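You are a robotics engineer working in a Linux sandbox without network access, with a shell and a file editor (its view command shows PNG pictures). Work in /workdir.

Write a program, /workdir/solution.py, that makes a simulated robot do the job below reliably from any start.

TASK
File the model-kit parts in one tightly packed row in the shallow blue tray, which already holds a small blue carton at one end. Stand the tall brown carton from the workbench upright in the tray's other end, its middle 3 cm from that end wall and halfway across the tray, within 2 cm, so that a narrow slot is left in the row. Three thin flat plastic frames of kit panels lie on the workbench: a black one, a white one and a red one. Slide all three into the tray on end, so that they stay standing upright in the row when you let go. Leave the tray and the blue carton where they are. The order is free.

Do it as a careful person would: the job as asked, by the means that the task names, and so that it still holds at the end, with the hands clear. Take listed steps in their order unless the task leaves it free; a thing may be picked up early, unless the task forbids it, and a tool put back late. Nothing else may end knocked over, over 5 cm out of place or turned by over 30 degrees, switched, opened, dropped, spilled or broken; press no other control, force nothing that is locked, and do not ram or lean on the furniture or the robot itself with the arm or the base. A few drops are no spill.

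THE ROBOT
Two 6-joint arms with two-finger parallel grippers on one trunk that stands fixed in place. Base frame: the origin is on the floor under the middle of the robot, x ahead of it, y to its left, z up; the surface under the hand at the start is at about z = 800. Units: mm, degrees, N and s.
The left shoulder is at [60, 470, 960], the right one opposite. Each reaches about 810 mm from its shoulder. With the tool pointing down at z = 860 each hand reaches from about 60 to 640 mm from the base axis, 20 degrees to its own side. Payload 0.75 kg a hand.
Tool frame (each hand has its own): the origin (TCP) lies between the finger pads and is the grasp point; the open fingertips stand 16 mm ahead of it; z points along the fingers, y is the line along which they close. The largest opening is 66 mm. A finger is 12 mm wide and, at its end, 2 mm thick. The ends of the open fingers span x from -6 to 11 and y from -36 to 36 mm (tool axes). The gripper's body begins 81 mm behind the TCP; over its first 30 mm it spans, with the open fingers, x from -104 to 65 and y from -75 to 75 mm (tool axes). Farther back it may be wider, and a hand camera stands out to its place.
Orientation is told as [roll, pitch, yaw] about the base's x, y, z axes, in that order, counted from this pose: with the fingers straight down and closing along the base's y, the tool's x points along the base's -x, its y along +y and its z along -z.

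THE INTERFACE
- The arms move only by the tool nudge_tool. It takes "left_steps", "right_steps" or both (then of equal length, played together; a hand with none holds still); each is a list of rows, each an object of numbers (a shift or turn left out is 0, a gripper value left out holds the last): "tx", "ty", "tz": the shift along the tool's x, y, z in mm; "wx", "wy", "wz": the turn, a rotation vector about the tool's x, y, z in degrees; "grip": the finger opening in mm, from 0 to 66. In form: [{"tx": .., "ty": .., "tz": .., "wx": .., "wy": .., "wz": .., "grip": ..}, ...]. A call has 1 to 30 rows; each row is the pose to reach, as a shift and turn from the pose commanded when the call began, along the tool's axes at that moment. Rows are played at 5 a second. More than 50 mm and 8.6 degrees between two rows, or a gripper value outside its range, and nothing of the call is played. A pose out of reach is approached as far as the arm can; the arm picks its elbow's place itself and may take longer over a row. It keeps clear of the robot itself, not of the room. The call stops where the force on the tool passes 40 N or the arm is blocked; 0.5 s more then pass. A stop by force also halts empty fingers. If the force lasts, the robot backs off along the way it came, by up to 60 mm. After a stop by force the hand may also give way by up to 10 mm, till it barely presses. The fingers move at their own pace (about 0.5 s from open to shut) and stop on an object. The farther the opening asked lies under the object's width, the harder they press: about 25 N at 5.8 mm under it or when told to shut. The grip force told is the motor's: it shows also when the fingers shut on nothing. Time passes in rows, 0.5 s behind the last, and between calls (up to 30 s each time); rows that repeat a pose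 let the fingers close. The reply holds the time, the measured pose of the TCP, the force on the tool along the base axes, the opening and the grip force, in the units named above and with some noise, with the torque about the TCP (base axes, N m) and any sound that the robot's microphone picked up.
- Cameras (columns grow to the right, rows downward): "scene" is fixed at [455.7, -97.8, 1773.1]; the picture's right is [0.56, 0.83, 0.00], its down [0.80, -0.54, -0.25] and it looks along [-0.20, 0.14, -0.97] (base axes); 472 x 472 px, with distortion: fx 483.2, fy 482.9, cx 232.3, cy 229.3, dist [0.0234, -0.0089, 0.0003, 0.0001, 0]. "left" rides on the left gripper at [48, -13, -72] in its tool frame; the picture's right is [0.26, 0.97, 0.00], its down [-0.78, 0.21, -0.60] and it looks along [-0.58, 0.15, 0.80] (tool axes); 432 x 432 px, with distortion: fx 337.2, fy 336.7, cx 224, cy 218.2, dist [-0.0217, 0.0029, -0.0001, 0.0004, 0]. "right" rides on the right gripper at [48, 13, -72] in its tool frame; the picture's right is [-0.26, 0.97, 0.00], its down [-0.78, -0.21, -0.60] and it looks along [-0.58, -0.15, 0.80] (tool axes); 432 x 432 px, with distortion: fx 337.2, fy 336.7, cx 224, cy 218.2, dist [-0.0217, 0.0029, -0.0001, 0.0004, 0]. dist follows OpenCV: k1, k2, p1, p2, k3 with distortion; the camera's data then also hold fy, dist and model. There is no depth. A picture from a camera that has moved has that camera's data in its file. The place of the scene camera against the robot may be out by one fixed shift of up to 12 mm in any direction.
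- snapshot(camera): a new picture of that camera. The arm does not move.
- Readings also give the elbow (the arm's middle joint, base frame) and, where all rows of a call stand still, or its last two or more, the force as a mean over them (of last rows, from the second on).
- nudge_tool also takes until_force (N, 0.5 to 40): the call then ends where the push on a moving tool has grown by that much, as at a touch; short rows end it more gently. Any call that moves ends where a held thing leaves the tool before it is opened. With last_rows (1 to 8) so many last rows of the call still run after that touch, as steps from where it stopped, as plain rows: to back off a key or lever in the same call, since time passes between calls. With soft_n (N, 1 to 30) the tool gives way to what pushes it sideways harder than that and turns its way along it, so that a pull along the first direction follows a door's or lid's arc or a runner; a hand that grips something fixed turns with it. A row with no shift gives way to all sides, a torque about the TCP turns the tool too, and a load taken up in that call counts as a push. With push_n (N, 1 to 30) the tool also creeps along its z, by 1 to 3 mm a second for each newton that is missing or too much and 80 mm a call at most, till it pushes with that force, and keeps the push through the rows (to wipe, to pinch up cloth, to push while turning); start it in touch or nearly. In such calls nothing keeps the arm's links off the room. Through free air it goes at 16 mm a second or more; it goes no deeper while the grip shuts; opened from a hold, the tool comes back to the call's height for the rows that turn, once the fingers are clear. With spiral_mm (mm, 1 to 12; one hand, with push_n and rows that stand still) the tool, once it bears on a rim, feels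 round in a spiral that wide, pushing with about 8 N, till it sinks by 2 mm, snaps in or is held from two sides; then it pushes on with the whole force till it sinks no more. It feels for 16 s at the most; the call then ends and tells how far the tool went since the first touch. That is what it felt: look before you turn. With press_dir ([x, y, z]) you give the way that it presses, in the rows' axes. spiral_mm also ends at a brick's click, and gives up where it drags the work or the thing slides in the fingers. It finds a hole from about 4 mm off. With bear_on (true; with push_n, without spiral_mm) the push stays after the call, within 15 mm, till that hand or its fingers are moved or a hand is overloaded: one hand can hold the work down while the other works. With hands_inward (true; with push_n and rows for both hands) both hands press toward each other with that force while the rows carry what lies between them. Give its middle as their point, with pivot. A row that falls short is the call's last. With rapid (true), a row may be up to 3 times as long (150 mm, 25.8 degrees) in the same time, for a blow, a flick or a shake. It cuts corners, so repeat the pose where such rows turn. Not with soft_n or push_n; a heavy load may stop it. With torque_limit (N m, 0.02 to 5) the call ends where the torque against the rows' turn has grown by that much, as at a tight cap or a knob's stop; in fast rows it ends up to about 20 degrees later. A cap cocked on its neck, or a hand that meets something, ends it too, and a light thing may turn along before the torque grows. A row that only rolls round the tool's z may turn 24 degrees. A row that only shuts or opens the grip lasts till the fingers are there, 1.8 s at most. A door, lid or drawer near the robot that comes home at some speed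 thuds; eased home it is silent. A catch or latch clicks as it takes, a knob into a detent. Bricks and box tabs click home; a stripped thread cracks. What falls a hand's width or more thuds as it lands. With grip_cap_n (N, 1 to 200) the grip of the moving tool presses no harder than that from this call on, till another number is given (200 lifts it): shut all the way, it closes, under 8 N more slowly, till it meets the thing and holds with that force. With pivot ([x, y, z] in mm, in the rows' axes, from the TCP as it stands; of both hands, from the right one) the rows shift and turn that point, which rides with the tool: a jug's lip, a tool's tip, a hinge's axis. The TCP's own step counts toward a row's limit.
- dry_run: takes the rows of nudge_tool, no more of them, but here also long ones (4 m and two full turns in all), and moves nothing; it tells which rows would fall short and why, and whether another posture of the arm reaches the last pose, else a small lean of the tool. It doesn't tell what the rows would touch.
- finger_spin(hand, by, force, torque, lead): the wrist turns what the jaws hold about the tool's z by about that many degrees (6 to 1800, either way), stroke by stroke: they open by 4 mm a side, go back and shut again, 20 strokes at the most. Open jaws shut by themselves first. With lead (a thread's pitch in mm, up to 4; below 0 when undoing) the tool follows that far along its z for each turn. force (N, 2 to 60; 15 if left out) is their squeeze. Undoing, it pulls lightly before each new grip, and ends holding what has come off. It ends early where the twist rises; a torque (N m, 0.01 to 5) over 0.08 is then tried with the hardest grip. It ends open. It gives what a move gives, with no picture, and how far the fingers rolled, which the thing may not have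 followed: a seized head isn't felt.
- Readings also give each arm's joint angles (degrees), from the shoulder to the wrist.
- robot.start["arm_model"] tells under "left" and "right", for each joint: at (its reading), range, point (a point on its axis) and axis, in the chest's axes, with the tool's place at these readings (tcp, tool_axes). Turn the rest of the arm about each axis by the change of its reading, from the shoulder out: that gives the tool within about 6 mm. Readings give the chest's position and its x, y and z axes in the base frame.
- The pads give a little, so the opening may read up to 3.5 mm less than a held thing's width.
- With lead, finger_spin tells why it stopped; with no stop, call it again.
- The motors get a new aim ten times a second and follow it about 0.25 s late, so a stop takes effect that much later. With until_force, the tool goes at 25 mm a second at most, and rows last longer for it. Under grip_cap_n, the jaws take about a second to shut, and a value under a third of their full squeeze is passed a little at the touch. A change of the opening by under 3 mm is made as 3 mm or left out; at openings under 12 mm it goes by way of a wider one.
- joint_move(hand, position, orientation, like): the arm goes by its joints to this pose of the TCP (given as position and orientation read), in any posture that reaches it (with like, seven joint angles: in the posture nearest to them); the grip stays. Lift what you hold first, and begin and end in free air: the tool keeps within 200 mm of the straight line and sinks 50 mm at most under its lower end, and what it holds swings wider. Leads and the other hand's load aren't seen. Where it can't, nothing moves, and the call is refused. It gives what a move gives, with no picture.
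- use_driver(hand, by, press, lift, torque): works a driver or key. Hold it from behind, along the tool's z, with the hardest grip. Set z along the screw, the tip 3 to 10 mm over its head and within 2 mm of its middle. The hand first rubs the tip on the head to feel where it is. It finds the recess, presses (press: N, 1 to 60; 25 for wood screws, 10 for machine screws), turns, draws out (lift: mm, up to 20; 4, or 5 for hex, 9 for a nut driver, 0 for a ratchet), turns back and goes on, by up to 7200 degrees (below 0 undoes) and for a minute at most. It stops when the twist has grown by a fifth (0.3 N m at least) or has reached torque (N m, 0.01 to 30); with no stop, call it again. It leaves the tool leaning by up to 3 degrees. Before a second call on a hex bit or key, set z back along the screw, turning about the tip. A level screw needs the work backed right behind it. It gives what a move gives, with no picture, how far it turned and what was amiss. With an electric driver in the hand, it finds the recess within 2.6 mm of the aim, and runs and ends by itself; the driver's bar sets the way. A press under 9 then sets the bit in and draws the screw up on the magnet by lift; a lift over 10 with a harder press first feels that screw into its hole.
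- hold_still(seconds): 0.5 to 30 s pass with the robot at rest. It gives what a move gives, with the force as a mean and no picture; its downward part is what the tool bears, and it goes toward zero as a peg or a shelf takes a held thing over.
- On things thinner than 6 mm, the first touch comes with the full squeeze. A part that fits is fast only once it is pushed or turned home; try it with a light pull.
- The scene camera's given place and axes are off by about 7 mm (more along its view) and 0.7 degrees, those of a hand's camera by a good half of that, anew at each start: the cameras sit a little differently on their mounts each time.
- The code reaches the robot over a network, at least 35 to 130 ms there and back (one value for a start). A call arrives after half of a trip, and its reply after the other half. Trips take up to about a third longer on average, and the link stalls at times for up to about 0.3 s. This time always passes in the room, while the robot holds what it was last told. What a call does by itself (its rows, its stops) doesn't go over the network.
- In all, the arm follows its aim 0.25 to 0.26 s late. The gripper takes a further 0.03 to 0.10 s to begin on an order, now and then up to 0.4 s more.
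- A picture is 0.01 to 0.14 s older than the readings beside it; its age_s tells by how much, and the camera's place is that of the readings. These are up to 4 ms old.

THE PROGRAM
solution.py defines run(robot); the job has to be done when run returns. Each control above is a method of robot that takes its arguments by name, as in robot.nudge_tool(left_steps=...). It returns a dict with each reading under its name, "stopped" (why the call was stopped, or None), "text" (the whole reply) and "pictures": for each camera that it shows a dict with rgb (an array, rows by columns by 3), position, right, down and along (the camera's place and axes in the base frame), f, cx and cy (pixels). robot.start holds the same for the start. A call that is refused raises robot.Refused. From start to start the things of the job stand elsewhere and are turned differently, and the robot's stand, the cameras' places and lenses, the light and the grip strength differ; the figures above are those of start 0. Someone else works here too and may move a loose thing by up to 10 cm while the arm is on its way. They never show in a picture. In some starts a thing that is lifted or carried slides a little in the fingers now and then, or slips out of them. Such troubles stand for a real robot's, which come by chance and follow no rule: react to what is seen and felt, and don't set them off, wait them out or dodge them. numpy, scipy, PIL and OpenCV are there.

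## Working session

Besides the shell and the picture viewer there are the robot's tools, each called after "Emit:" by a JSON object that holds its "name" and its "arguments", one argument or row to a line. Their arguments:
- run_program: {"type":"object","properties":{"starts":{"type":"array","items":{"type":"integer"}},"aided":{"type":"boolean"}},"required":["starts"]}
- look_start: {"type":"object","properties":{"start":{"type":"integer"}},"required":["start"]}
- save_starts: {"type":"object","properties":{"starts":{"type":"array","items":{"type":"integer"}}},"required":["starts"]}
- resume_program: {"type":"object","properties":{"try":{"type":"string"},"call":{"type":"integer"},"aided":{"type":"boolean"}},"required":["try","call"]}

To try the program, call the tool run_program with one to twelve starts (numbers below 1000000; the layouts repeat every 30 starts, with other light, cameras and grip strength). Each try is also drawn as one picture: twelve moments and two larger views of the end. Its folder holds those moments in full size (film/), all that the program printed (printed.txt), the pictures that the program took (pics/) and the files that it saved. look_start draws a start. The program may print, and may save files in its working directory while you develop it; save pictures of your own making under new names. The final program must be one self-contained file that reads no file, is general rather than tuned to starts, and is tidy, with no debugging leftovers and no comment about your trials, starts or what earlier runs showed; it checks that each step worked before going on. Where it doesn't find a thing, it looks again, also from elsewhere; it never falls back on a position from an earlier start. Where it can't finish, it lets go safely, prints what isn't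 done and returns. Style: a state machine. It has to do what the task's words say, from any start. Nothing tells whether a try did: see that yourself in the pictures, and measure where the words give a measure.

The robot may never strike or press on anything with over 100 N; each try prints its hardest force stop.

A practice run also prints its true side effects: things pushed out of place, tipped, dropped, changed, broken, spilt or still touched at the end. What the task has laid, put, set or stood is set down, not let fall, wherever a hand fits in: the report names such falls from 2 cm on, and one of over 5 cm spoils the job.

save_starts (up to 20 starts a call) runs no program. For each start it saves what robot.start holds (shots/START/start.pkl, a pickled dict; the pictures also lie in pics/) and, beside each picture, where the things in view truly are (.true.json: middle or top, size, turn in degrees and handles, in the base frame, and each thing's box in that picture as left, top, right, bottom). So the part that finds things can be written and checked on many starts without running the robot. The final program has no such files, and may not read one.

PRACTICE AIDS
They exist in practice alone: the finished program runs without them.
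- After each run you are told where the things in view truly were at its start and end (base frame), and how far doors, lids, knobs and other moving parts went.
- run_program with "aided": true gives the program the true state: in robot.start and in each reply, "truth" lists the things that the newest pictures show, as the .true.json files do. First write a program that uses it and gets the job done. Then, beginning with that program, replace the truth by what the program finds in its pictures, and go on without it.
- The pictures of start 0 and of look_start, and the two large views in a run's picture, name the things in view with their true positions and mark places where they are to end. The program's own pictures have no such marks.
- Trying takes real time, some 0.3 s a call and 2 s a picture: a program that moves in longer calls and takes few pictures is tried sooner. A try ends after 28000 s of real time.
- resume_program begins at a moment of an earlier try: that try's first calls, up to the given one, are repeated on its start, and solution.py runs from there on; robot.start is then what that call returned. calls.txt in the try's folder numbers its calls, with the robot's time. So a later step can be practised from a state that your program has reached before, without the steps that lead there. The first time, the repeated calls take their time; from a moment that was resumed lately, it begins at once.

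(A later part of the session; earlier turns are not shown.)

```bash
cd /workdir && wc -l src/*.py && cat src/a_geom.py && cat src/b_vision.py
```

```text
   77 src/a_geom.py
  381 src/b_vision.py
   34 src/base0.py
  228 src/c_arm.py
  160 src/d_plan.py
  436 src/e_job.py
   28 src/exp1.py
   26 src/exp2.py
   87 src/exp3.py
   14 src/exp4.py
   11 src/exp5.py
   18 src/exp6.py
   60 src/x_log.py
 1560 total
from collections import Counter
from contextlib import suppress
from dataclasses import dataclass, replace
from enum import Enum
from itertools import product

import cv2
import numpy as np
from scipy.ndimage import map_coordinates
from scipy.optimize import least_squares
from scipy.spatial.transform import Rotation

State = Enum("State", "SURVEY INSPECT SEARCH PLAN GRASP LAY_DOWN STAND_CARTON FILE_FRAME RECOVER FINISH")

# ---------------------------------------------------------------- geometry (mm, degrees)

HANDS = ("left", "right")
FINGERS_DOWN = np.diag([-1.0, 1.0, -1.0])


def rot(vector):
    return Rotation.from_rotvec(np.asarray(vector, float), degrees=True).as_matrix()


def rotvec(matrix):
    return Rotation.from_matrix(matrix[:3, :3]).as_rotvec(degrees=True)


def pose(rotation, position=(0, 0, 0)):
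    out = np.eye(4)
    out[:3, :3] = rotation[:3, :3]
    out[:3, 3] = position
    return out


def shift(x=0.0, y=0.0, z=0.0):
    return pose(np.eye(3), (x, y, z))


def turn(x=0.0, y=0.0, z=0.0):
    return pose(rot((x, y, z)))


def inv(T):
    return pose(T[:3, :3].T, -T[:3, :3].T @ T[:3, 3])


def apply(T, points):
    return np.asarray(points, float) @ T[:3, :3].T + T[:3, 3]


def norm(vector):
    return np.linalg.norm(vector, axis=-1)


def yaw_of(T):
    return np.degrees(np.arctan2(T[1, 0], T[0, 0]))


def wrap(angle, period=360.0):
    return (angle + period / 2) % period - period / 2


def apart(A, B):
    """Distance and angle between two poses."""
    return norm(A[:3, 3] - B[:3, 3]), norm(rotvec(inv(A) @ B))


def difference(A, B):
    """The shift and the turn, along the base axes, that lead from one pose to another."""
    return np.r_[B[:3, 3] - A[:3, 3], rotvec(B @ inv(A))]


def blend(A, B, share):
    return pose(A[:3, :3] @ rot(rotvec(inv(A) @ B) * share), A[:3, 3] + (B[:3, 3] - A[:3, 3]) * share)


# ---------------------------------------------------------------- models of the things

class Shape:
    """A union of boxes (middle, size), with sample points on its edges and faces."""

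    def __init__(self, boxes, spacing, keep=None):
        self.middle = np.array([box[0] for box in boxes], float)
        self.half = np.array([box[1] for box in boxes], float) / 2
        self.centre = self.middle.mean(0)
        axes = np.eye(3)
        edges, faces = [], []
        for middle, half in zip(self.middle, self.half):
            ticks = [((np.arange(n) + 0.5) / n * 2 - 1) * h
                     for h, n in zip(half, np.maximum(np.round(2 * half / spacing), 1))]
            for i, j, k in ((0, 1, 2), (1, 2, 0), (2, 0, 1)):
                for a in (axes[j], -axes[j]):
                    faces += [(middle + a * half + axes[i] * s + axes[k] * t, a)
                              for s in ticks[i][::2] for t in ticks[k][::2]]
                    for b in (axes[k], -axes[k]):
                        edges += [(middle + (a + b) * half + axes[i] * t, axes[i], a, b, 2 * half[[i, j, k]])
                                  for t in ticks[i] if half[i] > 5]
        edges, faces = np.array(edges), np.array(faces)
        across = 0.2 * (edges[:, 2] - edges[:, 3])
        real = np.ones(len(edges), bool) if keep is None else keep(edges)
        for along in (-1.2, 0, 1.2):
            spot = edges[:, 0] + along * edges[:, 1]
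            real &= (self.distance(spot + across) > 0) & (self.distance(spot - across) > 0)
        self.edges = edges[real]
        self.faces = faces[self.distance(faces[:, 0] + 0.2 * faces[:, 1]) > 0]

    def distance(self, points):
        out = np.abs(points[:, None] - self.middle) - self.half
        return (norm(np.maximum(out, 0)) + np.minimum(out.max(2), 0)).min(1)

    def hides(self, eye, points):
        ray = (points - eye)[:, None] + 1e-9
        one, two = (self.middle - self.half - eye) / ray, (self.middle + self.half - eye) / ray
        enter, leave = np.minimum(one, two).max(2), np.maximum(one, two).min(2)
        return ((enter < leave) & (enter < 1) & (leave > 0)).any(1)


def clear_of_round_corners(edges):
    x, y, z = np.abs(edges[:, 0]).T
    return ((x < 35) | (y < 55)) & (z > 10)


# A frame's x runs along its length. The brown carton's y runs along the row, and so does the tray's,
# away from the blue carton, which is part of the tray's shape.
FRAME = Shape([((0, y, 0), (90, 3, 2.6)) for y in (-26, 26)]
              + [((x, 0, 0), (3, 49, 2.6)) for x in (-43.5, -15, 15, 43.5)]
              + [((x, 0, -0.2), (16, 34, 0.8)) for x in (-29, 0, 29)], 4)
FRAME_SLAB = Shape([((0, 0, 0), (92, 57, 4))], 20)
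BROWN = Shape([((0, 0, 45), (75, 50, 90))], 4)
TRAY = Shape([((0, 0, 2), (84, 124, 4)), ((0, -30, 39), (50, 60, 70))]
             + [((x, 0, 12.5), (3, 130, 25)) for x in (-43.5, 43.5)]
             + [((0, y, 12.5), (84, 3, 25)) for y in (-63.5, 63.5)], 4, clear_of_round_corners)


def finger_outline(gap, side, length=30.0):
    """Outer edge, tip and inner edge of one finger as the hand camera sees them (tool frame)."""
    outer, front, back = (6.72, gap / 2 + 2.65, 16), (6.72, gap / 2, 16), (-2.97, gap / 2, 16)
    points = [np.add(outer, np.multiply((0.204, 0.422, -1), 0.6 * length)), outer, front, back,
              np.add(back, np.multiply((-0.357, 0.098, -1), length))]
    return np.array(points) * (1, side, 1)


# ---------------------------------------------------------------- vision

WOOD_RED_TO_GREEN = 1.25        # the bench serves for the white balance


def ramp(values, zero, one):
    return np.clip((values - zero) / (one - zero), 0, 1)


def blur(image, sigma):
    return cv2.GaussianBlur(image, (0, 0), sigma)


def colour_maps(light, red, blue):
    """How much each pixel looks like each colour, from 0 to 1; thin things are judged against the wood near them."""
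    wood = np.float32(ramp(blue, 0.27, 0.23) * ramp(red, 0.02, 0.04) * ramp(light, 0.35, 0.6))
    wood_light, wood_red, wood_blue = (
        (blur(values * wood, 25) + 0.02 * np.average(values, weights=wood + 1e-6)) / (blur(wood, 25) + 0.02)
        for values in (light, red, blue))
    brighter, redder, bluer = light / wood_light, red - wood_red, blue - wood_blue
    neutral = ramp(blue, 0.41, 0.37) * ramp(red, 0.10, 0.06) * ramp(red, -0.07, -0.04)
    grey = ramp(blue, 0.18, 0.25) * neutral * ramp(light, 0.85, 0.65)
    maps = {
        "wood": wood,
        "grey": grey,
        "blue": ramp(blue, 0.33, 0.37) * ramp(red, -0.03, -0.06),
        "brown": ramp(blue, 0.14, 0.19) * ramp(blue, 0.32, 0.28) * ramp(red, 0.01, 0.035) * ramp(red, 0.19, 0.15),
        "white": ramp(blue, 0.22, 0.27) * neutral * ramp(brighter, 0.8, 1.1),
        "black": np.maximum(grey, ramp(brighter, 0.95, 0.85) * ramp(bluer, 0.0, 0.03)
                            * ramp(redder, 0.02, 0.0) * ramp(red, -0.02, 0.0)),
        "red": np.maximum(ramp(red, 0.10, 0.14) * ramp(red + 0.5 * blue, 0.19, 0.24),
                          ramp(redder, 0.015, 0.04) * ramp(bluer, -0.04, -0.02)),
    }
    return {name: np.float32(values) for name, values in maps.items()}


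def doubled(direction):
    """Unit vectors with their angle doubled, so that opposite directions agree."""
    return np.c_[direction[:, 0] ** 2 - direction[:, 1] ** 2, 2 * direction[:, 0] * direction[:, 1]]


def edge_directions(channels, valid):
    """For each pixel its edge normal, doubled, of length near 1 on a clear edge."""
    gx, gy = (cv2.Sobel(channels, cv2.CV_32F, *order, scale=1 / 8) for order in ((1, 0), (0, 1)))
    xx, xy, yy = (gx * gx).sum(2), (gx * gy).sum(2), (gy * gy).sum(2)
    grain = np.median((xx + yy)[valid > 0]) if valid.any() else 1.0
    scale = cv2.dilate(xx + yy, np.ones((3, 3))) + 4 * grain + 1e-9
    return np.float32(np.dstack([xx - yy, 2 * xy]) * (valid / scale)[..., None])


class Fit:
    """A fitted pose with the share of its edges and of its colour that the picture bears out."""

    def __init__(self, T, edges, colour, spread):
        self.T, self.edges, self.colour, self.spread = T, edges, colour, spread
        self.good = edges > 0.55 and colour > 0.35

    def __lt__(self, other):
        return self.edges + 0.4 * self.colour < other.edges + 0.4 * other.colour


class View:
    """An undistorted picture with its camera's pose; fits shapes to the edges in it."""

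    def __init__(self, picture, camera=None):
        self.K = np.array([[picture["f"], 0, picture["cx"]],
                           [0, picture.get("fy", picture["f"]), picture["cy"]], [0, 0, 1.0]])
        axes = np.array([picture["right"], picture["down"], picture["along"]]).T
        self.T = pose(axes, picture["position"]) if camera is None else camera
        self.size = picture["rgb"].shape[1::-1]
        grid = cv2.initUndistortRectifyMap(self.K, np.array(picture.get("dist", np.zeros(5)), float),
                                           None, self.K, self.size, cv2.CV_32FC1)
        self.rgb = cv2.remap(np.float32(picture["rgb"]), *grid, cv2.INTER_LINEAR, borderMode=cv2.BORDER_REPLICATE)
        red, green, blue = cv2.split(blur(self.rgb, 0.7))
        wood = (blue < 0.45 * green) & (red > green) & (red < 1.6 * green)
        if wood.mean() > 0.03:
            red *= WOOD_RED_TO_GREEN / np.median(red[wood] / green[wood])
        total = red + green + blue + 20
        light, redness, blueness = total / np.percentile(total, 70), (red - green) / total, (blue + 6) / total
        self.channels = np.float32(np.dstack([light, 2.5 * redness * light, 2.5 * (blueness - 1 / 3) * light]))
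        self.colours = colour_maps(light, redness, blueness)
        self.grain = 0.003 + np.percentile(norm(np.diff(self.channels, axis=0)), 45)
        self.blurred = {}
        self.valid = np.zeros(total.shape, np.uint8)
        self.valid[4:-4, 4:-4] = 1
        self.random = np.random.default_rng(0)

    def ignore(self, points, border=1):
        hull = cv2.convexHull(np.int32(self.project(points)))
        cv2.fillConvexPoly(self.valid, hull, 0)
        cv2.polylines(self.valid, [hull], True, 0, border)

    def mask_fingers(self, tool, gap):
        for side in (-1, 1):
            self.ignore(apply(tool, [*finger_outline(gap, side, 90), (-20, side * (gap / 2 + 60), -50)]), 7)

    def project(self, points):
        local = (points - self.T[:3, 3]) @ self.T[:3, :3]
        return local[..., :2] / np.maximum(local[..., 2:], 5) * self.K.diagonal()[:2] + self.K[:2, 2]

    def at(self, image, pixels):
        index = np.clip(pixels + 0.5, 0, np.subtract(self.size, 1)).astype(int)
        return image[index[..., 1], index[..., 0]]

    def unhidden(self, points, bodies):
        seen = self.at(self.valid, self.project(points)) > 0
        for shape, T in bodies:
            seen &= ~shape.hides(apply(inv(T), self.T[:3, 3]), apply(inv(T), points))
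        return seen

    def visible_edges(self, shape, T, others):
        """Edge points in view, their outward normals in the picture, their sharpness, and which are on the outline."""
        point, along, one, two, size = shape.edges.transpose(1, 0, 2)
        seen = self.unhidden(apply(T, point + 0.05 * (one + two)), [(shape, T), *others])
        point, along, one, two, size = shape.edges[seen].transpose(1, 0, 2)
        eye = apply(inv(T), self.T[:3, 3])
        sight = eye - point
        aside = np.cross(along, sight)
        sharp = np.minimum(1.0, 1.5 * norm(aside) / norm(sight))
        aside *= (1.5 * norm(sight) / self.K[0, 0] / norm(aside))[:, None]
        ahead, behind = (shape.hides(eye, eye + 3 * (point + way * aside - eye)) for way in (1, -1))
        aside[ahead] *= -1
        pixel = self.project(apply(T, point))
        tangent = self.project(apply(T, point + along)) - pixel
        normal = tangent[:, ::-1] * (1, -1) / (norm(tangent)[:, None] + 1e-9)
        normal *= np.sign(((self.project(apply(T, point + aside)) - pixel) * normal).sum(1))[:, None]
        for face, other, width in ((one, two, size[:, 2:]), (two, one, size[:, 1:2])):
            strip = np.abs(((self.project(apply(T, point - other * width)) - pixel) * normal).sum(1))
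            sharp /= 1 + ((face * sight).sum(1) > 0) * np.minimum(strip, 2) ** 2 * ramp(strip, 6, 3)
        return point, normal, sharp, ahead != behind

    def visible_faces(self, shape, T, others):
        point, normal = shape.faces.transpose(1, 0, 2)
        sight = apply(inv(T), self.T[:3, 3]) - point
        facing = (normal * sight).sum(1) > 0.2 * norm(sight)
        return point[facing & self.unhidden(apply(T, point + 0.05 * normal), [(shape, T), *others])]

    def nearest_edges(self, pixel, normal, reach):
        """Offset along each normal to the best edge within reach, and whether there is one."""
        step = 0.5
        offsets = np.arange(-reach - 1, reach + 1.01, step)
        tangent = normal[:, ::-1] * (1, -1)
        spots = (pixel[:, None, None] + normal[:, None, None] * offsets[:, None, None]
                 + tangent[:, None, None] * np.arange(-2.0, 3)[:, None])
        profile = np.stack([map_coordinates(channel, [spots[..., 1], spots[..., 0]], order=1, mode="nearest").mean(2)
                            for channel in cv2.split(self.channels)], -1)
        slope = norm(profile[:, 2:] - profile[:, :-2])
        before, here, after = slope[:, :-2], slope[:, 1:-1], slope[:, 2:]
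        merit = np.sqrt(here) * (here > before) * (here >= after) * np.exp(-0.5 * (offsets[2:-2] / reach) ** 2)
        best = np.arange(len(pixel)), merit.argmax(1)
        fine = 0.5 * (after[best] - before[best]) / (2 * here[best] - before[best] - after[best] + 1e-9)
        found = ramp(here[best], self.grain, 2.2 * self.grain) * (merit[best] > 0)
        return offsets[2:-2][best[1]] + step * np.clip(fine, -1, 1), found

    def refine(self, shape, colour, start, prior, sigma, others=(), first_reach=3):
        """Robust least squares on the edges; sigma is the prior's spread (3 shifts, 3 turns, base axes)."""
        T = start
        for reach in (first_reach, 0.75 * first_reach, 2, 1.5, 1.5):
            point, normal, sharp, outline = self.visible_edges(shape, T, others)
            if len(point) < 12:
                return Fit(T, 0.0, 0.0, sigma)
            pixel = self.project(apply(T, point))
            offset, found = self.nearest_edges(pixel, normal, reach)
            moved = [self.project(apply(nudged(T, 0.01 * unit, shape.centre), point)) for unit in np.eye(6)]
            slopes = ((moved - pixel) * normal).sum(2).T / 0.01
            pull = np.r_[apply(prior, shape.centre) - apply(T, shape.centre), rotvec(prior @ inv(T))]
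            change = np.zeros(6)
            for _ in range(4):
                miss = offset - slopes @ change
                weight = 2 * sharp * found / (1 + (miss / (0.25 * reach ** 2)) ** 2) ** 2
                cover = np.linalg.inv(slopes.T @ (slopes * weight[:, None]) + np.diag(sigma ** -2.0))
                change = cover @ (slopes.T @ (weight * offset) + pull / sigma ** 2)
            T = nudged(T, change, shape.centre)
        inside = self.at(self.colours[colour], self.project(apply(T, self.visible_faces(shape, T, others))))
        borne_out = np.average(found * ramp(np.abs(miss), 1.2, 0.5), weights=sharp * (0.15 + outline))
        return Fit(T, borne_out, inside.sum() / max(len(inside), 1), np.sqrt(cover.diagonal()))

    def locate(self, shape, colour, guess, mm, degrees, others=()):
        """The pose near the guess that fits the picture best; mm and degrees tell how far off it may be."""
        sigma = np.r_[np.broadcast_to(mm, 3), np.broadcast_to(degrees, 3)].astype(float)
        fits = [self.refine(shape, colour, guess, guess, sigma, others)]
        if fits[0].edges > 0.9 and fits[0].good:
            return fits[0]
        starts = [start for _, start in self.likely_shifts(shape, colour, guess, sigma, others, 4)]
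        for start in starts + [None, None]:
            start = max(fits).T if start is None else start
            start = self.anneal(shape, colour, start, guess, sigma, others)
            fits += [self.refine(shape, colour, start, guess, sigma, others, reach) for reach in (2.5, 6)]
        return max(fits)

    def find(self, shape, colour, height, rim, degrees, others=()):
        """Search the whole bench for a level shape at that height, by its edges at `rim` above its origin."""
        x, y = np.meshgrid(np.arange(120, 740, 2.0), np.arange(-620, 620, 2.0))
        pixel = np.float32(self.project(np.dstack([x, y, 0 * x + height + rim])))
        valid = self.at(self.valid, pixel)
        directions = blur(edge_directions(cv2.remap(self.channels, pixel, None, cv2.INTER_LINEAR), valid), 0.7)
        tint = ramp(blur(self.at(self.colours[colour], pixel) * valid, 8), 0.0, 0.2)
        top = shape.edges[(np.abs(shape.edges[:, 0, 2] - rim) < 1.5) & (shape.edges[:, 1, 2] == 0)]
        yaws, scores = np.arange(0, 180, 6), []
        for yaw in yaws:
            point, along = apply(turn(z=yaw), top[:, 0]), apply(turn(z=yaw), top[:, 1])
            template = np.zeros((85, 85, 2), np.float32)
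            cell = np.int32(np.round(point / 2 + 42))
            template[cell[:, 1], cell[:, 0]] = -doubled(along) / len(top)
            scores.append(sum(cv2.filter2D(directions[..., i], -1, template[..., i]) for i in (0, 1)))
        score, best_yaw = np.max(scores, 0) * tint, yaws[np.argmax(scores, 0)]
        peaks = np.flatnonzero((score == cv2.dilate(score, np.ones((9, 9)))) & (score > 0.7 * score.max()))
        guesses = [shift(x.flat[peak], y.flat[peak], height) @ turn(z=best_yaw.flat[peak])
                   for peak in peaks[np.argsort(-score.flat[peaks])][:4]]
        fits = [self.locate(shape, colour, guess, (2, 2, 4), (degrees, degrees, 3), others) for guess in guesses]
        return max([fit for fit in fits if fit.good], default=None)

    def levels(self, colour):
        """Edge directions and the colour's map, blurred from coarse to fine."""
        if colour not in self.blurred:
            layers = np.dstack([edge_directions(self.channels, self.valid),
                                np.where(self.valid, self.colours[colour], np.float32(0.4))])
            self.blurred[colour] = [blur(layers, width) * np.float32([gain, gain, 1])
                                    for width, gain in ((4, 3), (2, 2), (1, 1.3))]
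        return self.blurred[colour]

    def scorer(self, shape, T, others):
        """A function that rates many small changes of the pose at once against a blurred picture."""
        point, normal, sharp, outline = self.visible_edges(shape, T, others)
        weight = np.sqrt(sharp) * (0.4 + outline)
        some = self.random.permutation(len(point))[:130]
        face = self.random.permutation(self.visible_faces(shape, T, others))[:50]
        per_edge = np.c_[doubled(normal), 0 * weight] * weight[:, None]
        weights = np.vstack([per_edge[some] / (weight[some].sum() + 1),
                             np.tile((0, 0, 0.6 / (len(face) + 1)), (len(face), 1))])
        centre = apply(T, shape.centre)
        arms = apply(T, np.vstack([point[some], face])) - centre

        def score(changes, level):
            moved = arms @ rot(changes[:, 3:]).transpose(0, 2, 1) + (centre + changes[:, :3])[:, None]
            return np.einsum("npc,pc->n", self.at(level, self.project(moved)), weights)
        return score

    def across_sight(self, point):
        """Two directions square to the line of sight to a point, and the size of a pixel there."""
        sight = point - self.T[:3, 3]
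        return np.linalg.svd(sight[None])[2][1:], norm(sight) / self.K[0, 0]

    def likely_shifts(self, shape, colour, guess, sigma, others, count, level=0):
        """The best few (score, pose) among all shifts of the guess across the picture."""
        across, pixel = self.across_sight(apply(guess, shape.centre))
        spread = across * sigma[:3] ** 2
        ticks = np.arange(0, 3 * sigma[:3].max(), (3 - level) * pixel)
        ticks = np.r_[-ticks[:0:-1], ticks]
        seen = np.stack(np.meshgrid(ticks, ticks), -1).reshape(-1, 2)
        shifts = seen @ np.linalg.solve(spread @ across.T, spread)
        scores = self.scorer(shape, guess, others)(np.c_[shifts, 0 * shifts], self.levels(colour)[level])
        scores -= 0.005 * norm(shifts / sigma[:3]) ** 2
        found = []
        while len(found) < count and np.isfinite(scores.max()):
            best = scores.argmax()
            found.append((scores[best], shift(*shifts[best]) @ guess))
            scores[norm(seen - seen[best]) < 9 * pixel] = -np.inf
        return found

    def anneal(self, shape, colour, start, prior, sigma, others):
        """Random search over all six degrees of freedom, narrowing as the blur is taken away."""
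        across, pixel = self.across_sight(apply(start, shape.centre))
        cover = np.diag(sigma ** 2)
        cover[:3, :3] = np.linalg.inv(np.diag(sigma[:3] ** -2) + across.T @ across / (4 * pixel) ** 2)
        changes = self.random.multivariate_normal(np.zeros(6), cover, 600)
        begun = np.r_[apply(start, shape.centre) - apply(prior, shape.centre), rotvec(start @ inv(prior))]
        score = self.scorer(shape, start, others)
        for level in (0, 0, 1, 1, 1, 2, 2, 2, 2):
            scores = score(changes, self.levels(colour)[level]) - 0.004 * norm((changes + begun) / sigma) ** 2
            elite = changes[np.argsort(-scores)[:30]]
            scatter = self.random.normal(size=(300, 30)) @ (elite - elite.mean(0)) * 0.14
            changes = np.vstack([elite[:5], np.repeat(elite[:20], 15, 0) + scatter])
        return nudged(start, elite[0], shape.centre)


def nudged(T, change, centre):
    """The pose shifted, and turned about its own point `centre`, along the base axes."""
    pivot = apply(T, centre)
    return pose(rot(change[3:]), pivot + change[:3]) @ shift(*-pivot) @ T


def fit_camera_mount(picture, tool, gap):
    """The hand camera's true pose in the tool frame, from the outlines of the two fingers."""
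    view = View(picture)
    given = inv(tool) @ view.T
    share = np.linspace(0.12, 0.88, 12)[:, None]
    lines = [(outline[i], outline[i + 1], side) for side in (-1, 1)
             for outline in [finger_outline(gap, side)] for i in (0, 2, 3)]
    points = np.vstack([a + (b - a) * share for a, b, _ in lines])
    view.T = given
    tangent = np.repeat([side * (view.project(b) - view.project(a)) for a, b, side in lines], len(share), 0)
    normal = tangent[:, ::-1] * (1, -1) / -norm(tangent)[:, None]
    dark = view.colours["grey"]
    moves = view.random.normal(size=(8000, 3)) * 5
    for width in (4, 2, 1):
        level, pixels = blur(dark, width), view.project(points - moves[:, None])
        contrast = view.at(level, pixels - 2 * width * normal) - view.at(level, pixels + 2 * width * normal)
        best = moves[contrast.mean(1).argmax()]
        moves = best + view.random.normal(size=(2000, 3)) * 0.3 * width
    change, sigma = np.r_[best, 0, 0, 0], np.array([4, 4, 5, 0.25, 0.25, 0.25])

    def outline_at(values):
        view.T = nudged(given, values, np.zeros(3))
        return view.project(points)
    for reach in (3, 2, 2, 1.5):
        slopes = np.stack([((outline_at(change + 0.01 * unit) - outline_at(change)) * normal).sum(1)
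                           for unit in np.eye(6)], 1) / 0.01
        offset, found = view.nearest_edges(outline_at(change), normal, reach)
        weight = 3 * found / (1 + (offset / (0.3 * reach)) ** 2)
        change = change + np.linalg.solve(slopes.T @ (slopes * weight[:, None]) + np.diag(sigma ** -2.0),
                                          slopes.T @ (weight * offset) - change / sigma ** 2)
    return nudged(given, change, np.zeros(3)), np.mean(found * (np.abs(offset) < 0.6))
```

```bash
cd /workdir && cat src/c_arm.py && cat src/x_log.py
```

```text
# ---------------------------------------------------------------- arms

OPEN = 66.0
TIP_CORNERS = np.array([(6.72, 0, 16), (-2.97, 0, 16)])
FLANGE_TO_TOOL = rot((0, -90, 0)) @ FINGERS_DOWN
# Spread of an arm's errors: six joint offsets, the turn of its camera, and the shift of the surveyed bench.
ERROR_SPREAD = np.array([2, 1.5, 2, 4, 3, 3, 0.4, 0.4, 0.4, 7, 7, 1])


class Trouble(Exception):
    """A step did not work."""


def tilted(tilt):
    """Fingers down and closing along y, then leaned so that they point towards +x."""
    return turn(y=-tilt) @ pose(FINGERS_DOWN)


def about(axis, angle):
    c, s = np.cos(np.radians(angle)), np.sin(np.radians(angle))
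    i, j = (axis + 1) % 3, (axis + 2) % 3
    out = np.eye(3)
    out[i, i], out[i, j], out[j, i], out[j, j] = c, -s, s, c
    return out


class Arm:
    """One arm: kinematics, friction-compensated moves, and its hand camera."""

    def __init__(self, robot, hand):
        self.robot, self.hand = robot, hand
        model = robot.start["arm_model"][hand]
        points = np.array(model["point"])
        self.sign = round(model["axis"][0][2])
        self.shoulder = points[1] + robot.start["chest position"]
        self.upper, self.fore = norm(points[3] - points[1]), norm(points[5] - points[3])
        self.hand_length = norm(model["tcp"] - points[5])
        upper = (points[3] - points[1]) @ about(2, self.sign * model["at"][0])
        self.crook = np.degrees(np.arctan2(upper[0], upper[2])) - model["at"][1]
        self.limits = np.delete(model["range"], 2, 0)
        self.rest = np.array([self.sign * np.sign(self.shoulder[1]) * 20, -18, 100, 0, 90, 0])
        self.lean, self.offset = np.eye(3), np.zeros(3)
        self.slack, self.errors = np.zeros(6), np.zeros(len(ERROR_SPREAD))
        self.read(robot.start)
        self.sightings = [(self.joints, self.reading, (6, 6, 4, 3, 3, 3))]
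        self.mount, self.mount_quality = fit_camera_mount(robot.start["pictures"][hand], self.reading, self.gap)

    def read(self, reply):
        self.gap = reply[self.hand + "_finger_gap"]
        self.force = np.array(reply[self.hand + "_force"])
        angles = Rotation.from_euler("xyz", reply[self.hand + "_orientation"], degrees=True)
        self.reading = pose(angles.as_matrix() @ FINGERS_DOWN, reply[self.hand + "_position"])
        told = np.delete(reply[self.hand + "_joint angles"], 2)
        finer = self.joints_for(self.reading, told[4])
        self.joints = finer if finer is not None and np.abs(finer - told).max() < 2 else told

    @property
    def tool(self):
        return self.tool_at(self.joints)

    def tool_at(self, q):
        """The tool's true pose: as the known errors make it, corrected by what the hand camera last showed."""
        T = self.expected(q, self.errors)
        return pose(self.lean @ T[:3, :3], T[:3, 3] + self.offset)

    def expected(self, q, errors):
        return shift(*errors[9:]) @ self.pose_at(q + errors[:6]) @ turn(*errors[6:9])

    def correct(self, tool=None):
        """Take the tool to be at this pose; with none, drop the correction."""
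        T = self.expected(self.joints, self.errors)
        miss = difference(T, T if tool is None else tool)
        self.lean, self.offset = rot(miss[3:]), miss[:3]

    def calibrate(self, spread):
        """Fit the arm's errors to the corrected pose and to all those before it."""
        tool = self.tool
        self.sightings.append((self.joints, tool, spread))

        def misses(errors):
            return np.hstack([errors / ERROR_SPREAD,
                              *(difference(self.expected(q, errors), T) / spread for q, T, spread in self.sightings)])
        self.errors = least_squares(misses, self.errors, loss="soft_l1", f_scale=1.5, max_nfev=12).x
        self.correct(tool)

    def shift_sightings(self, by):
        self.sightings[1:] = [(q, shift(*by) @ T, spread) for q, T, spread in self.sightings[1:]]
        self.errors[9:] += by

    def pose_at(self, q):
        waist = about(2, self.sign * q[0])
        upper, fore = waist @ about(1, q[1] + self.crook - 90), waist @ about(1, q[1] + q[2] - 90)
        flange = fore @ about(0, self.sign * q[3]) @ about(1, q[4]) @ about(0, self.sign * q[5])
        reach = upper[:, 0] * self.upper + fore[:, 0] * self.fore + flange[:, 0] * self.hand_length
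        return pose(flange @ FLANGE_TO_TOOL, self.shoulder + reach)

    def joints_for(self, T, wrist=1):
        """Elbow-up joint angles for a pose, the wrist bent to the given side; None if out of reach."""
        x, y, z = T[:3, 3] - T[:3, 2] * self.hand_length - self.shoulder
        cosine = (x * x + y * y + z * z - self.upper ** 2 - self.fore ** 2) / (2 * self.upper * self.fore)
        if abs(cosine) > 1:
            return None
        bend = np.arccos(cosine)
        rise = np.arctan2(z, np.hypot(x, y)) + np.arctan2(self.fore * np.sin(bend), self.upper + self.fore * cosine)
        heading, rise, bend = np.degrees([np.arctan2(y, x), rise, bend])
        rest = (about(2, heading) @ about(1, bend - rise)).T @ T[:3, :3] @ FLANGE_TO_TOOL.T
        side = 1 if wrist >= 0 else -1
        roll, pitch, spin = np.degrees([np.arctan2(side * rest[1, 0], -side * rest[2, 0]),
                                        side * np.arccos(np.clip(rest[0, 0], -1, 1)),
                                        np.arctan2(side * rest[0, 1], side * rest[0, 2])])
        q = np.array([self.sign * heading, 90 - self.crook - rise, bend + self.crook,
                      self.sign * roll, pitch, self.sign * spin])
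        return q if np.all((q > self.limits[:, 0]) & (q < self.limits[:, 1])) else None

    def solve(self, T):
        q = self.joints_for(pose(self.lean.T @ T[:3, :3] @ rot(-self.errors[6:9]),
                                 T[:3, 3] - self.offset - self.errors[9:]))
        if q is None:
            raise Trouble(f"the {self.hand} arm cannot reach {np.round(T[:3, 3])}")
        return q - self.errors[:6]

    def ease(self, T):
        """How easily the arm takes a pose: 0 is only just, 1 is with room to spare."""
        q = self.joints_for(T)
        if q is None:
            return -1.0
        spare = (self.upper + self.fore) * (1 - np.cos(np.radians(q[2] - self.crook) / 2))
        return min(1.0, (spare - 15) / 30, (64 - q[1]) / 8, (150 - q[2]) / 10, (150 - abs(q[3])) / 20,
                   (q[4] - 14) / 15, (118 - q[4]) / 8, (160 - abs(q[5])) / 15)

    def friction_band(self, q):
        """How far each joint's aim has to lie below and above its angle before the joint moves."""
        lever = (self.upper * np.sin(np.radians(q[1] + self.crook)) + self.fore * np.sin(np.radians(q[1] + q[2])))
        return (np.array([-0.13, -0.0053 * max(lever, 150), -0.75, -0.2, -0.23, -0.12]),
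                np.array([0.13, -0.2, 0.05, 0.22, 0.22, 0.18]))

    def send(self, aims):
        """Command a list of joint aims; the first is the present command."""
        poses = [self.pose_at(aims[0])]
        for aim in map(self.pose_at, aims[1:]):
            parts = int(np.divide(apart(poses[-1], aim), (48, 8.4)).max()) + 1
            poses += [blend(poses[-1], aim, (part + 1) / parts) for part in range(parts)]
        rows = [dict(zip(("tx", "ty", "tz", "wx", "wy", "wz"), map(float, (*change[:3, 3], *rotvec(change)))))
                for change in inv(poses[0]) @ poses[1:]]
        reply = self.robot.nudge_tool(**{self.hand + "_steps": rows})
        self.read(reply)
        if reply["stopped"] or "out of reach" in reply["text"]:
            self.slack = np.clip(0, *self.friction_band(self.joints))
            raise Trouble((reply["stopped"] or f"the {self.hand} arm fell short").split(";")[0])
        self.slack = aims[-1] - self.joints

    def play(self, path, stride=18, most_lag=np.inf):
        """Follow a list of joint angles, leading each joint by its friction. False if the tool is held up."""
        aims, run = [self.joints + self.slack], np.zeros(6)
        for before, q in zip([self.joints, *path], path):
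            run = np.where(run * (q - before) >= 0, run, 0) + q - before
            lead, wanted = aims[-1] - before, np.choose(run > 0, self.friction_band(q))
            aims.append(q + np.where(np.abs(run) < 0.08, lead, wanted))
        for first in range(0, len(path), stride):
            self.send(aims[first:first + stride + 1])
            lag = (self.reading - self.pose_at(path[:first + stride][-1]))[2, 3]
            if lag > most_lag:
                return False
        if lag < 3 or np.abs(run).max() > 10:       # joints that ran freely are at the edges of their bands
            self.slack += (wanted - self.slack) * np.interp(np.abs(run), (0.08, 0.3, 3), (0, 0.5, 1))
        return True

    def relax(self):
        """Take the push off the joints."""
        self.send([self.joints + self.slack, self.joints + np.mean(self.friction_band(self.joints), 0)])

    def in_rows(self, path, mm, degrees):
        """Thin a dense joint path to rows of at most that length, eased in and out."""
        poses = [self.pose_at(q) for q in path]
        steps = np.array([apart(a, b) for a, b in zip(poses, poses[1:])]) / (mm, degrees)
        swings = np.abs(np.diff(path, axis=0)).max(1) / (1.6 * degrees)
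        clock = np.r_[0, np.cumsum(np.maximum(steps.max(1), swings) + 1e-6)]
        share = np.linspace(0, 1, int(1.3 * clock[-1]) + 2)[1:]
        ticks = clock[-1] * (share - 0.3 * np.sin(2 * np.pi * share) / (2 * np.pi))
        return np.array([np.interp(ticks, clock, column) for column in np.transpose(path)]).T

    def follow(self, path, mm=30.0, degrees=6.0):
        self.play(self.in_rows([self.joints, *path], mm, degrees))

    def straight(self, *poses):
        path = [self.solve(blend(a, b, share)) for a, b in zip((self.tool, *poses), poses)
                for share in np.linspace(0, 1, 21)[1:]]
        if np.abs(np.diff([self.joints, *path], axis=0)).max() > 60:
            raise Trouble(f"the {self.hand} wrist would flip over")
        return path

    def line(self, *poses, mm=8.0):
        """Move the tool straight through the poses, without stopping."""
        self.follow(self.straight(*poses), mm)

    def settle(self, T, part=np.eye(4), within=(0.8, 0.8, 2.0)):
        """Bring a part that rides on the tool to a pose, and trim until the reading agrees along that pose's axes."""
        for _ in range(4):
            self.line(T @ inv(part))
            miss = inv(T) @ self.tool @ part
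            if np.all(np.abs(miss[:3, 3]) < within) and norm(rotvec(miss)) < 0.7:
                break

    def lower(self, depth, aside=(0, 0)):
        """Lower the tool in steps too short to press hard. False if something holds it up."""
        return self.play(self.in_rows([self.joints, *self.straight(shift(*aside, -depth) @ self.tool)], 2, 2), 2, 4.5)

    def touch_down(self, most):
        if self.lower(most + 5):
            raise Trouble(f"the {self.hand} hand felt nothing under it")
        self.relax()

    def grip(self, opening, newtons=200):
        rows = [{"grip": float(opening)}] * 2
        self.read(self.robot.nudge_tool(**{self.hand + "_steps": rows}, grip_cap_n=newtons))

    def look(self):
        self.read(self.robot.hold_still(seconds=0.5))
        picture = self.robot.snapshot(camera=self.hand)["pictures"][self.hand]
        if self.mount_quality < 0.9 and self.gap > OPEN - 1:
            mount, quality = fit_camera_mount(picture, self.reading, self.gap)
            if quality > self.mount_quality:
                self.mount, self.mount_quality = mount, quality
        view = View(picture, self.tool @ self.mount)
        view.mask_fingers(self.tool, self.gap)
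        return view



# ---- development logging (not part of the final program)
import pickle, traceback, builtins
LOG = []
class Logged:
    def __init__(s, robot):
        s.robot = robot; s.start = robot.start; s.Refused = robot.Refused; s.n = 0
        LOG.append(('call', 'start', {}, robot.start, 0))
    def __getattr__(s, n):
        f = getattr(s.robot, n)
        def g(**k):
            r = f(**k); s.n += 1
            rr = dict(r)
            if 'truth' in rr: rr['truth'] = [t for t in rr['truth'] if any(w in t['name'] for w in ('ballast', 'sprue', 'diodes', 'parts tray'))]
            LOG.append(('call', n, k, rr, s.n)); return r
        return g
JOB = []
_jinit = Job.__init__
def _jinit2(s, robot):
    JOB.append(s)
    if 'RESUME' not in globals(): return _jinit(s, robot)
    import zlib, base64
    d = pickle.loads(zlib.decompress(base64.b85decode(RESUME[1])))
    s.robot = robot; s.arms = [Arm.__new__(Arm) for _ in HANDS]
    for a, v in zip(s.arms, d.pop('arms')): a.__dict__.update(v, robot=robot)
    get = lambda h: h and s.arms[HANDS.index(h)]
    s.__dict__.update(d); s.filer, s.helper = get(d['filer']), get(d['helper'])
    if s.scene: s.scene = View(*s.scene)
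    if s.step: s.step = Step(**{**s.step, 'arm': get(s.step['arm']), 'then': State[s.step['then']]})
    s.state = State[RESUME[0]]
Job.__init__ = _jinit2
def _dump(s):
    d = dict(s.__dict__); d.pop('robot'); d.pop('state')
    d['arms'] = [{k: v for k, v in a.__dict__.items() if k != 'robot'} for a in s.arms]
    d.update(filer=s.filer and s.filer.hand, helper=s.helper and s.helper.hand, scene=None,
             step=s.step and {**s.step.__dict__, 'arm': s.step.arm.hand, 'then': s.step.then.name})
    d = pickle.loads(pickle.dumps(d)); d['scene'] = s.scene and (s.scene.rec['picture'], s.scene.T)
    return d
def note(*a):
    if a and isinstance(a[0], str) and a[0] == 'STATE': LOG.append(('state', a[1], JOB[0].robot.n, _dump(JOB[0])))
    with np.printoptions(precision=1, suppress=True, linewidth=200):
        LOG.append(('note', ' '.join(('%.2f' % x) if isinstance(x, float) else str(x) for x in a)))
def six(T): return np.r_[T[:3, 3], rotvec(T)]
def _name(shape): return [k for k, v in globals().items() if v is shape][:1] or [[(m, 2 * h) for m, h in zip(shape.middle, shape.half)]]
_init, _locate, _mask = View.__init__, View.locate, View.mask_fingers
def _init2(s, picture, camera=None):
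    _init(s, picture, camera); s.rec = dict(picture=picture, T=s.T, mask=None)
def _mask2(s, tool, gap):
    _mask(s, tool, gap); s.rec['mask'] = (inv(s.T) @ tool, gap)
def _locate2(s, shape, colour, guess, mm, degrees, others=(), **k):
    f = _locate(s, shape, colour, guess, mm, degrees, others, **k)
    LOG.append(('fit', s.rec, s.T, _name(shape)[0], colour, guess, mm, degrees, [(_name(a)[0], T) for a, T in others], f.T, f.edges, f.colour, f.spread))
    return f
View.__init__, View.locate, View.mask_fingers = _init2, _locate2, _mask2
def print(*a): note(*a); builtins.print(*a)
_run = run
def run(robot):
    try: _run(Logged(robot))
    except Exception: print(traceback.format_exc()[-700:])
    finally: pickle.dump(LOG, open('log.pkl', 'wb'))
```

```bash
cd /workdir && cat src/d_plan.py
```

```text
# ---------------------------------------------------------------- planning

BENCH = 800.0
FRAMES = ("white", "red", "black")
THICKNESS = 2.6
SHAPES = {"tray": TRAY, "brown": BROWN, **dict.fromkeys(FRAMES, FRAME)}
SOLIDS = {**SHAPES, **dict.fromkeys(FRAMES, FRAME_SLAB)}
BENCH_TOP = Shape([((400, 0, BENCH - 50), (2000, 2000, 100))], 1000)
ROBOT_STAND = Shape([((0, 0, 785), (364, 1300, 100))], 1000)
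TOOLS_BEHIND_TRAY = Shape([((330, 85, 70), (400, 110, 140)), ((400, 0, 70), (400, 2000, 140))], 1000)
CARTON_PLACE = shift(0, 37, 4)
FOOT = shift(45) @ pose(np.array([[0.0, 0, -1], [1, 0, 0], [0, -1, 0]]))


def gripper_points():
    """Points on the open gripper and its cameras (tool frame)."""
    body = Shape([((0, 0, -95), (44, 150, 28)), ((-72, 0, -115), (80, 46, 68)),
                  ((54, 0, -80), (26, 50, 28)), ((0, 0, -160), (70, 80, 158))], 14)
    fingers = [(x, side * y, 16 - back) for back in (0, 2, 5, *range(10, 98, 7)) for side in (-1, 1)
               for x in np.linspace(-3 - 0.357 * back, 6.7 + 0.204 * back, 2 + back // 35)
               for y in (OPEN / 2, min(OPEN / 2 + 2.65 + 0.422 * back + 7 * (back > 42), 75))]
    return np.vstack([fingers, body.edges[:, 0], body.faces[:, 0]])


GRIPPER = gripper_points()


def pinch(tilt, x, z):
    """The tool in a thing's frame, with the fingertips at x and their lowest corner at z."""
    corners = apply(tilted(tilt), TIP_CORNERS)
    return shift(x - corners[:, 0].mean(), 0, z - corners[:, 2].min()) @ tilted(tilt)


def lying(x, y, yaw):
    return shift(x, y, BENCH + THICKNESS / 2) @ turn(z=yaw)


def both_ways(T):
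    return T, T @ turn(z=180)


def solids(where, but=None):
    return [(SOLIDS[name], T) for name, T in where.items() if name != but]


def obstacles(where, but=None):
    behind = [(TOOLS_BEHIND_TRAY, shift(*where["tray"][:3, 3]))] if "tray" in where else []
    return solids(where, but) + behind + [(ROBOT_STAND, np.eye(4))]


def clearance(points, bodies):
    return min(shape.distance(apply(inv(T), points)).min() for shape, T in bodies)


def rating(arm, tool, bodies, roomy=14.0):
    """From 0 for a pose that is only just reachable and free to 1 for one with room to spare."""
    ease = arm.ease(tool)
    return ease if ease <= 0 else min(ease, (clearance(apply(tool, GRIPPER), bodies) - 1) / roomy)


@dataclass
class Step:
    """One pick and place. `grasp` is the tool in the thing's frame, `then` the state that delivers the thing."""
    rating: float
    name: str
    arm: Arm
    source: np.ndarray
    grasp: np.ndarray
    then: State
    target: np.ndarray = None


def best(steps):
    return max((step for step in steps if step and step.rating > 0), key=lambda step: step.rating, default=None)


def carton_steps(arm, where):
    bodies = obstacles(where, "brown")
    for tilt, source, target in product(range(10, 75, 5), both_ways(where["brown"]),
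                                        both_ways(where["tray"] @ CARTON_PLACE)):
        grasp = pinch(tilt, 4, 73)
        worst = min(rating(arm, source @ grasp, bodies), arm.ease(target @ grasp))
        yield Step(worst * (1 - abs(tilt - 25) / 200), "brown", arm, source, grasp, State.STAND_CARTON, target)


def filing_steps(arm, where, name):
    """Slanted grasps near one end, from which the frame can be hung upright."""
    bodies = obstacles(where, name)
    for tilt, source in product((35, 30, 25, 20), both_ways(where[name])):
        grasp = pinch(tilt, -34, -THICKNESS / 2)
        yield Step(rating(arm, source @ grasp, bodies) * (1 - abs(tilt - 29) / 40),
                   name, arm, source, grasp, State.FILE_FRAME)


def lifting_steps(arms, where, name):
    """Any grasps that lift a frame flat."""
    bodies = obstacles(where, name)
    for arm, tilt, x, source in product(arms, (-30, -15, 0, 15, 30), (-30, -10, 10), both_ways(where[name])):
        grasp = pinch(tilt, x, -THICKNESS / 2)
        yield Step(rating(arm, source @ grasp, bodies) * (1 - abs(tilt) / 200 - abs(x + 10) / 200),
                   name, arm, source, grasp, State.LAY_DOWN)


def relay_step(arms, filer, where, name, is_bare):
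    """Move a frame to a bare spot from which the filing hand can take it."""
    tray = where["tray"]
    now, later = obstacles(where, name), obstacles({**where, "brown": tray @ CARTON_PLACE}, name)
    lifts = sorted(lifting_steps(arms, where, name), key=lambda step: -step.rating)[:16]
    spots = [lying(tray[0, 3] + x, tray[1, 3] + y, yaw)
             for x, y, yaw in product(range(-145, 40, 15), range(-260, 261, 20), range(-120, 121, 15))]
    retake, chosen = pinch(30, -34, -THICKNESS / 2), None

    def nearness(spot):
        return 1 - apart(spot, where[name])[0] / 1200
    for spot in sorted(spots, key=nearness, reverse=True):
        needed = chosen.rating / nearness(spot) + 0.01 if chosen else 0
        outline = apply(spot, FRAME_SLAB.edges[:, 0])
        if min(lifts[0].rating, filer.ease(spot @ retake)) <= needed or not is_bare(outline):
            continue
        worth = min((clearance(outline, now) - 12) / 16, 1.6 * rating(filer, spot @ retake, later, 24) - 0.6)
        for lift in lifts:
            if min(worth, lift.rating) > needed:
                worst = min(worth, lift.rating, rating(lift.arm, spot @ lift.grasp, now, 24))
                chosen = best([chosen, replace(lift, rating=worst * nearness(spot), target=spot)])
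                needed = max(needed, worst)
    return chosen


def viewpoint(arm, name, like, where):
    """A tool pose, turned much like the given one, from which the hand camera sees the whole thing."""
    shape, bodies = SOLIDS[name], obstacles(where)
    points, options = apply(where[name], shape.edges[:, 0]), []
    for lean, distance in product(range(-40, 41, 10), (240, 270) if name == "tray" else (180, 210)):
        attitude = pose(like @ turn(y=lean))
        sight = apply(attitude @ arm.mount, (0, -0.2 * distance, distance))
        tool = pose(attitude, apply(where[name], shape.centre) - sight)
        camera = tool @ arm.mount
        hidden = np.any([other.hides(apply(inv(T), camera[:3, 3]), apply(inv(T), points))
                         for other, T in solids(where, name)], 0).mean()
        options.append((rating(arm, tool, bodies, 45) - hidden - 0.5 * abs(camera[2, 2] + 0.75), tool))
    return max(options, key=lambda option: option[0])[1]


def route(arm, goal, bodies, points, margin=22.0):
    """The most direct joint path to the goal that keeps the points riding on the tool clear of the bodies."""
    def room(q):
        return clearance(apply(arm.tool_at(q), points), bodies)
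    share = np.linspace(0, 1, 31)
    direct = arm.joints + np.outer(share, goal - arm.joints)
    swing = 0.4 * np.abs(goal - arm.joints).max()
    needed = np.minimum(margin, np.minimum(room(arm.joints) + swing * share, room(goal) + swing * (1 - share)) - 1.5)
    bows = sorted(product((0, -6, 6, -14, 14), (0, -3, -6, -10, -16, -25), (0, -8, 8, -18, 18)), key=norm)
    for bow in bows:
        path = direct + np.outer(np.sin(np.pi * share), (*bow, 0, 0, 0))
        if (np.all((path > arm.limits[:, 0]) & (path < arm.limits[:, 1]))
                and all(room(q) >= least for q, least in zip(path, needed))):
            return path[1:]
    raise Trouble(f"the {arm.hand} arm has no free way")
```

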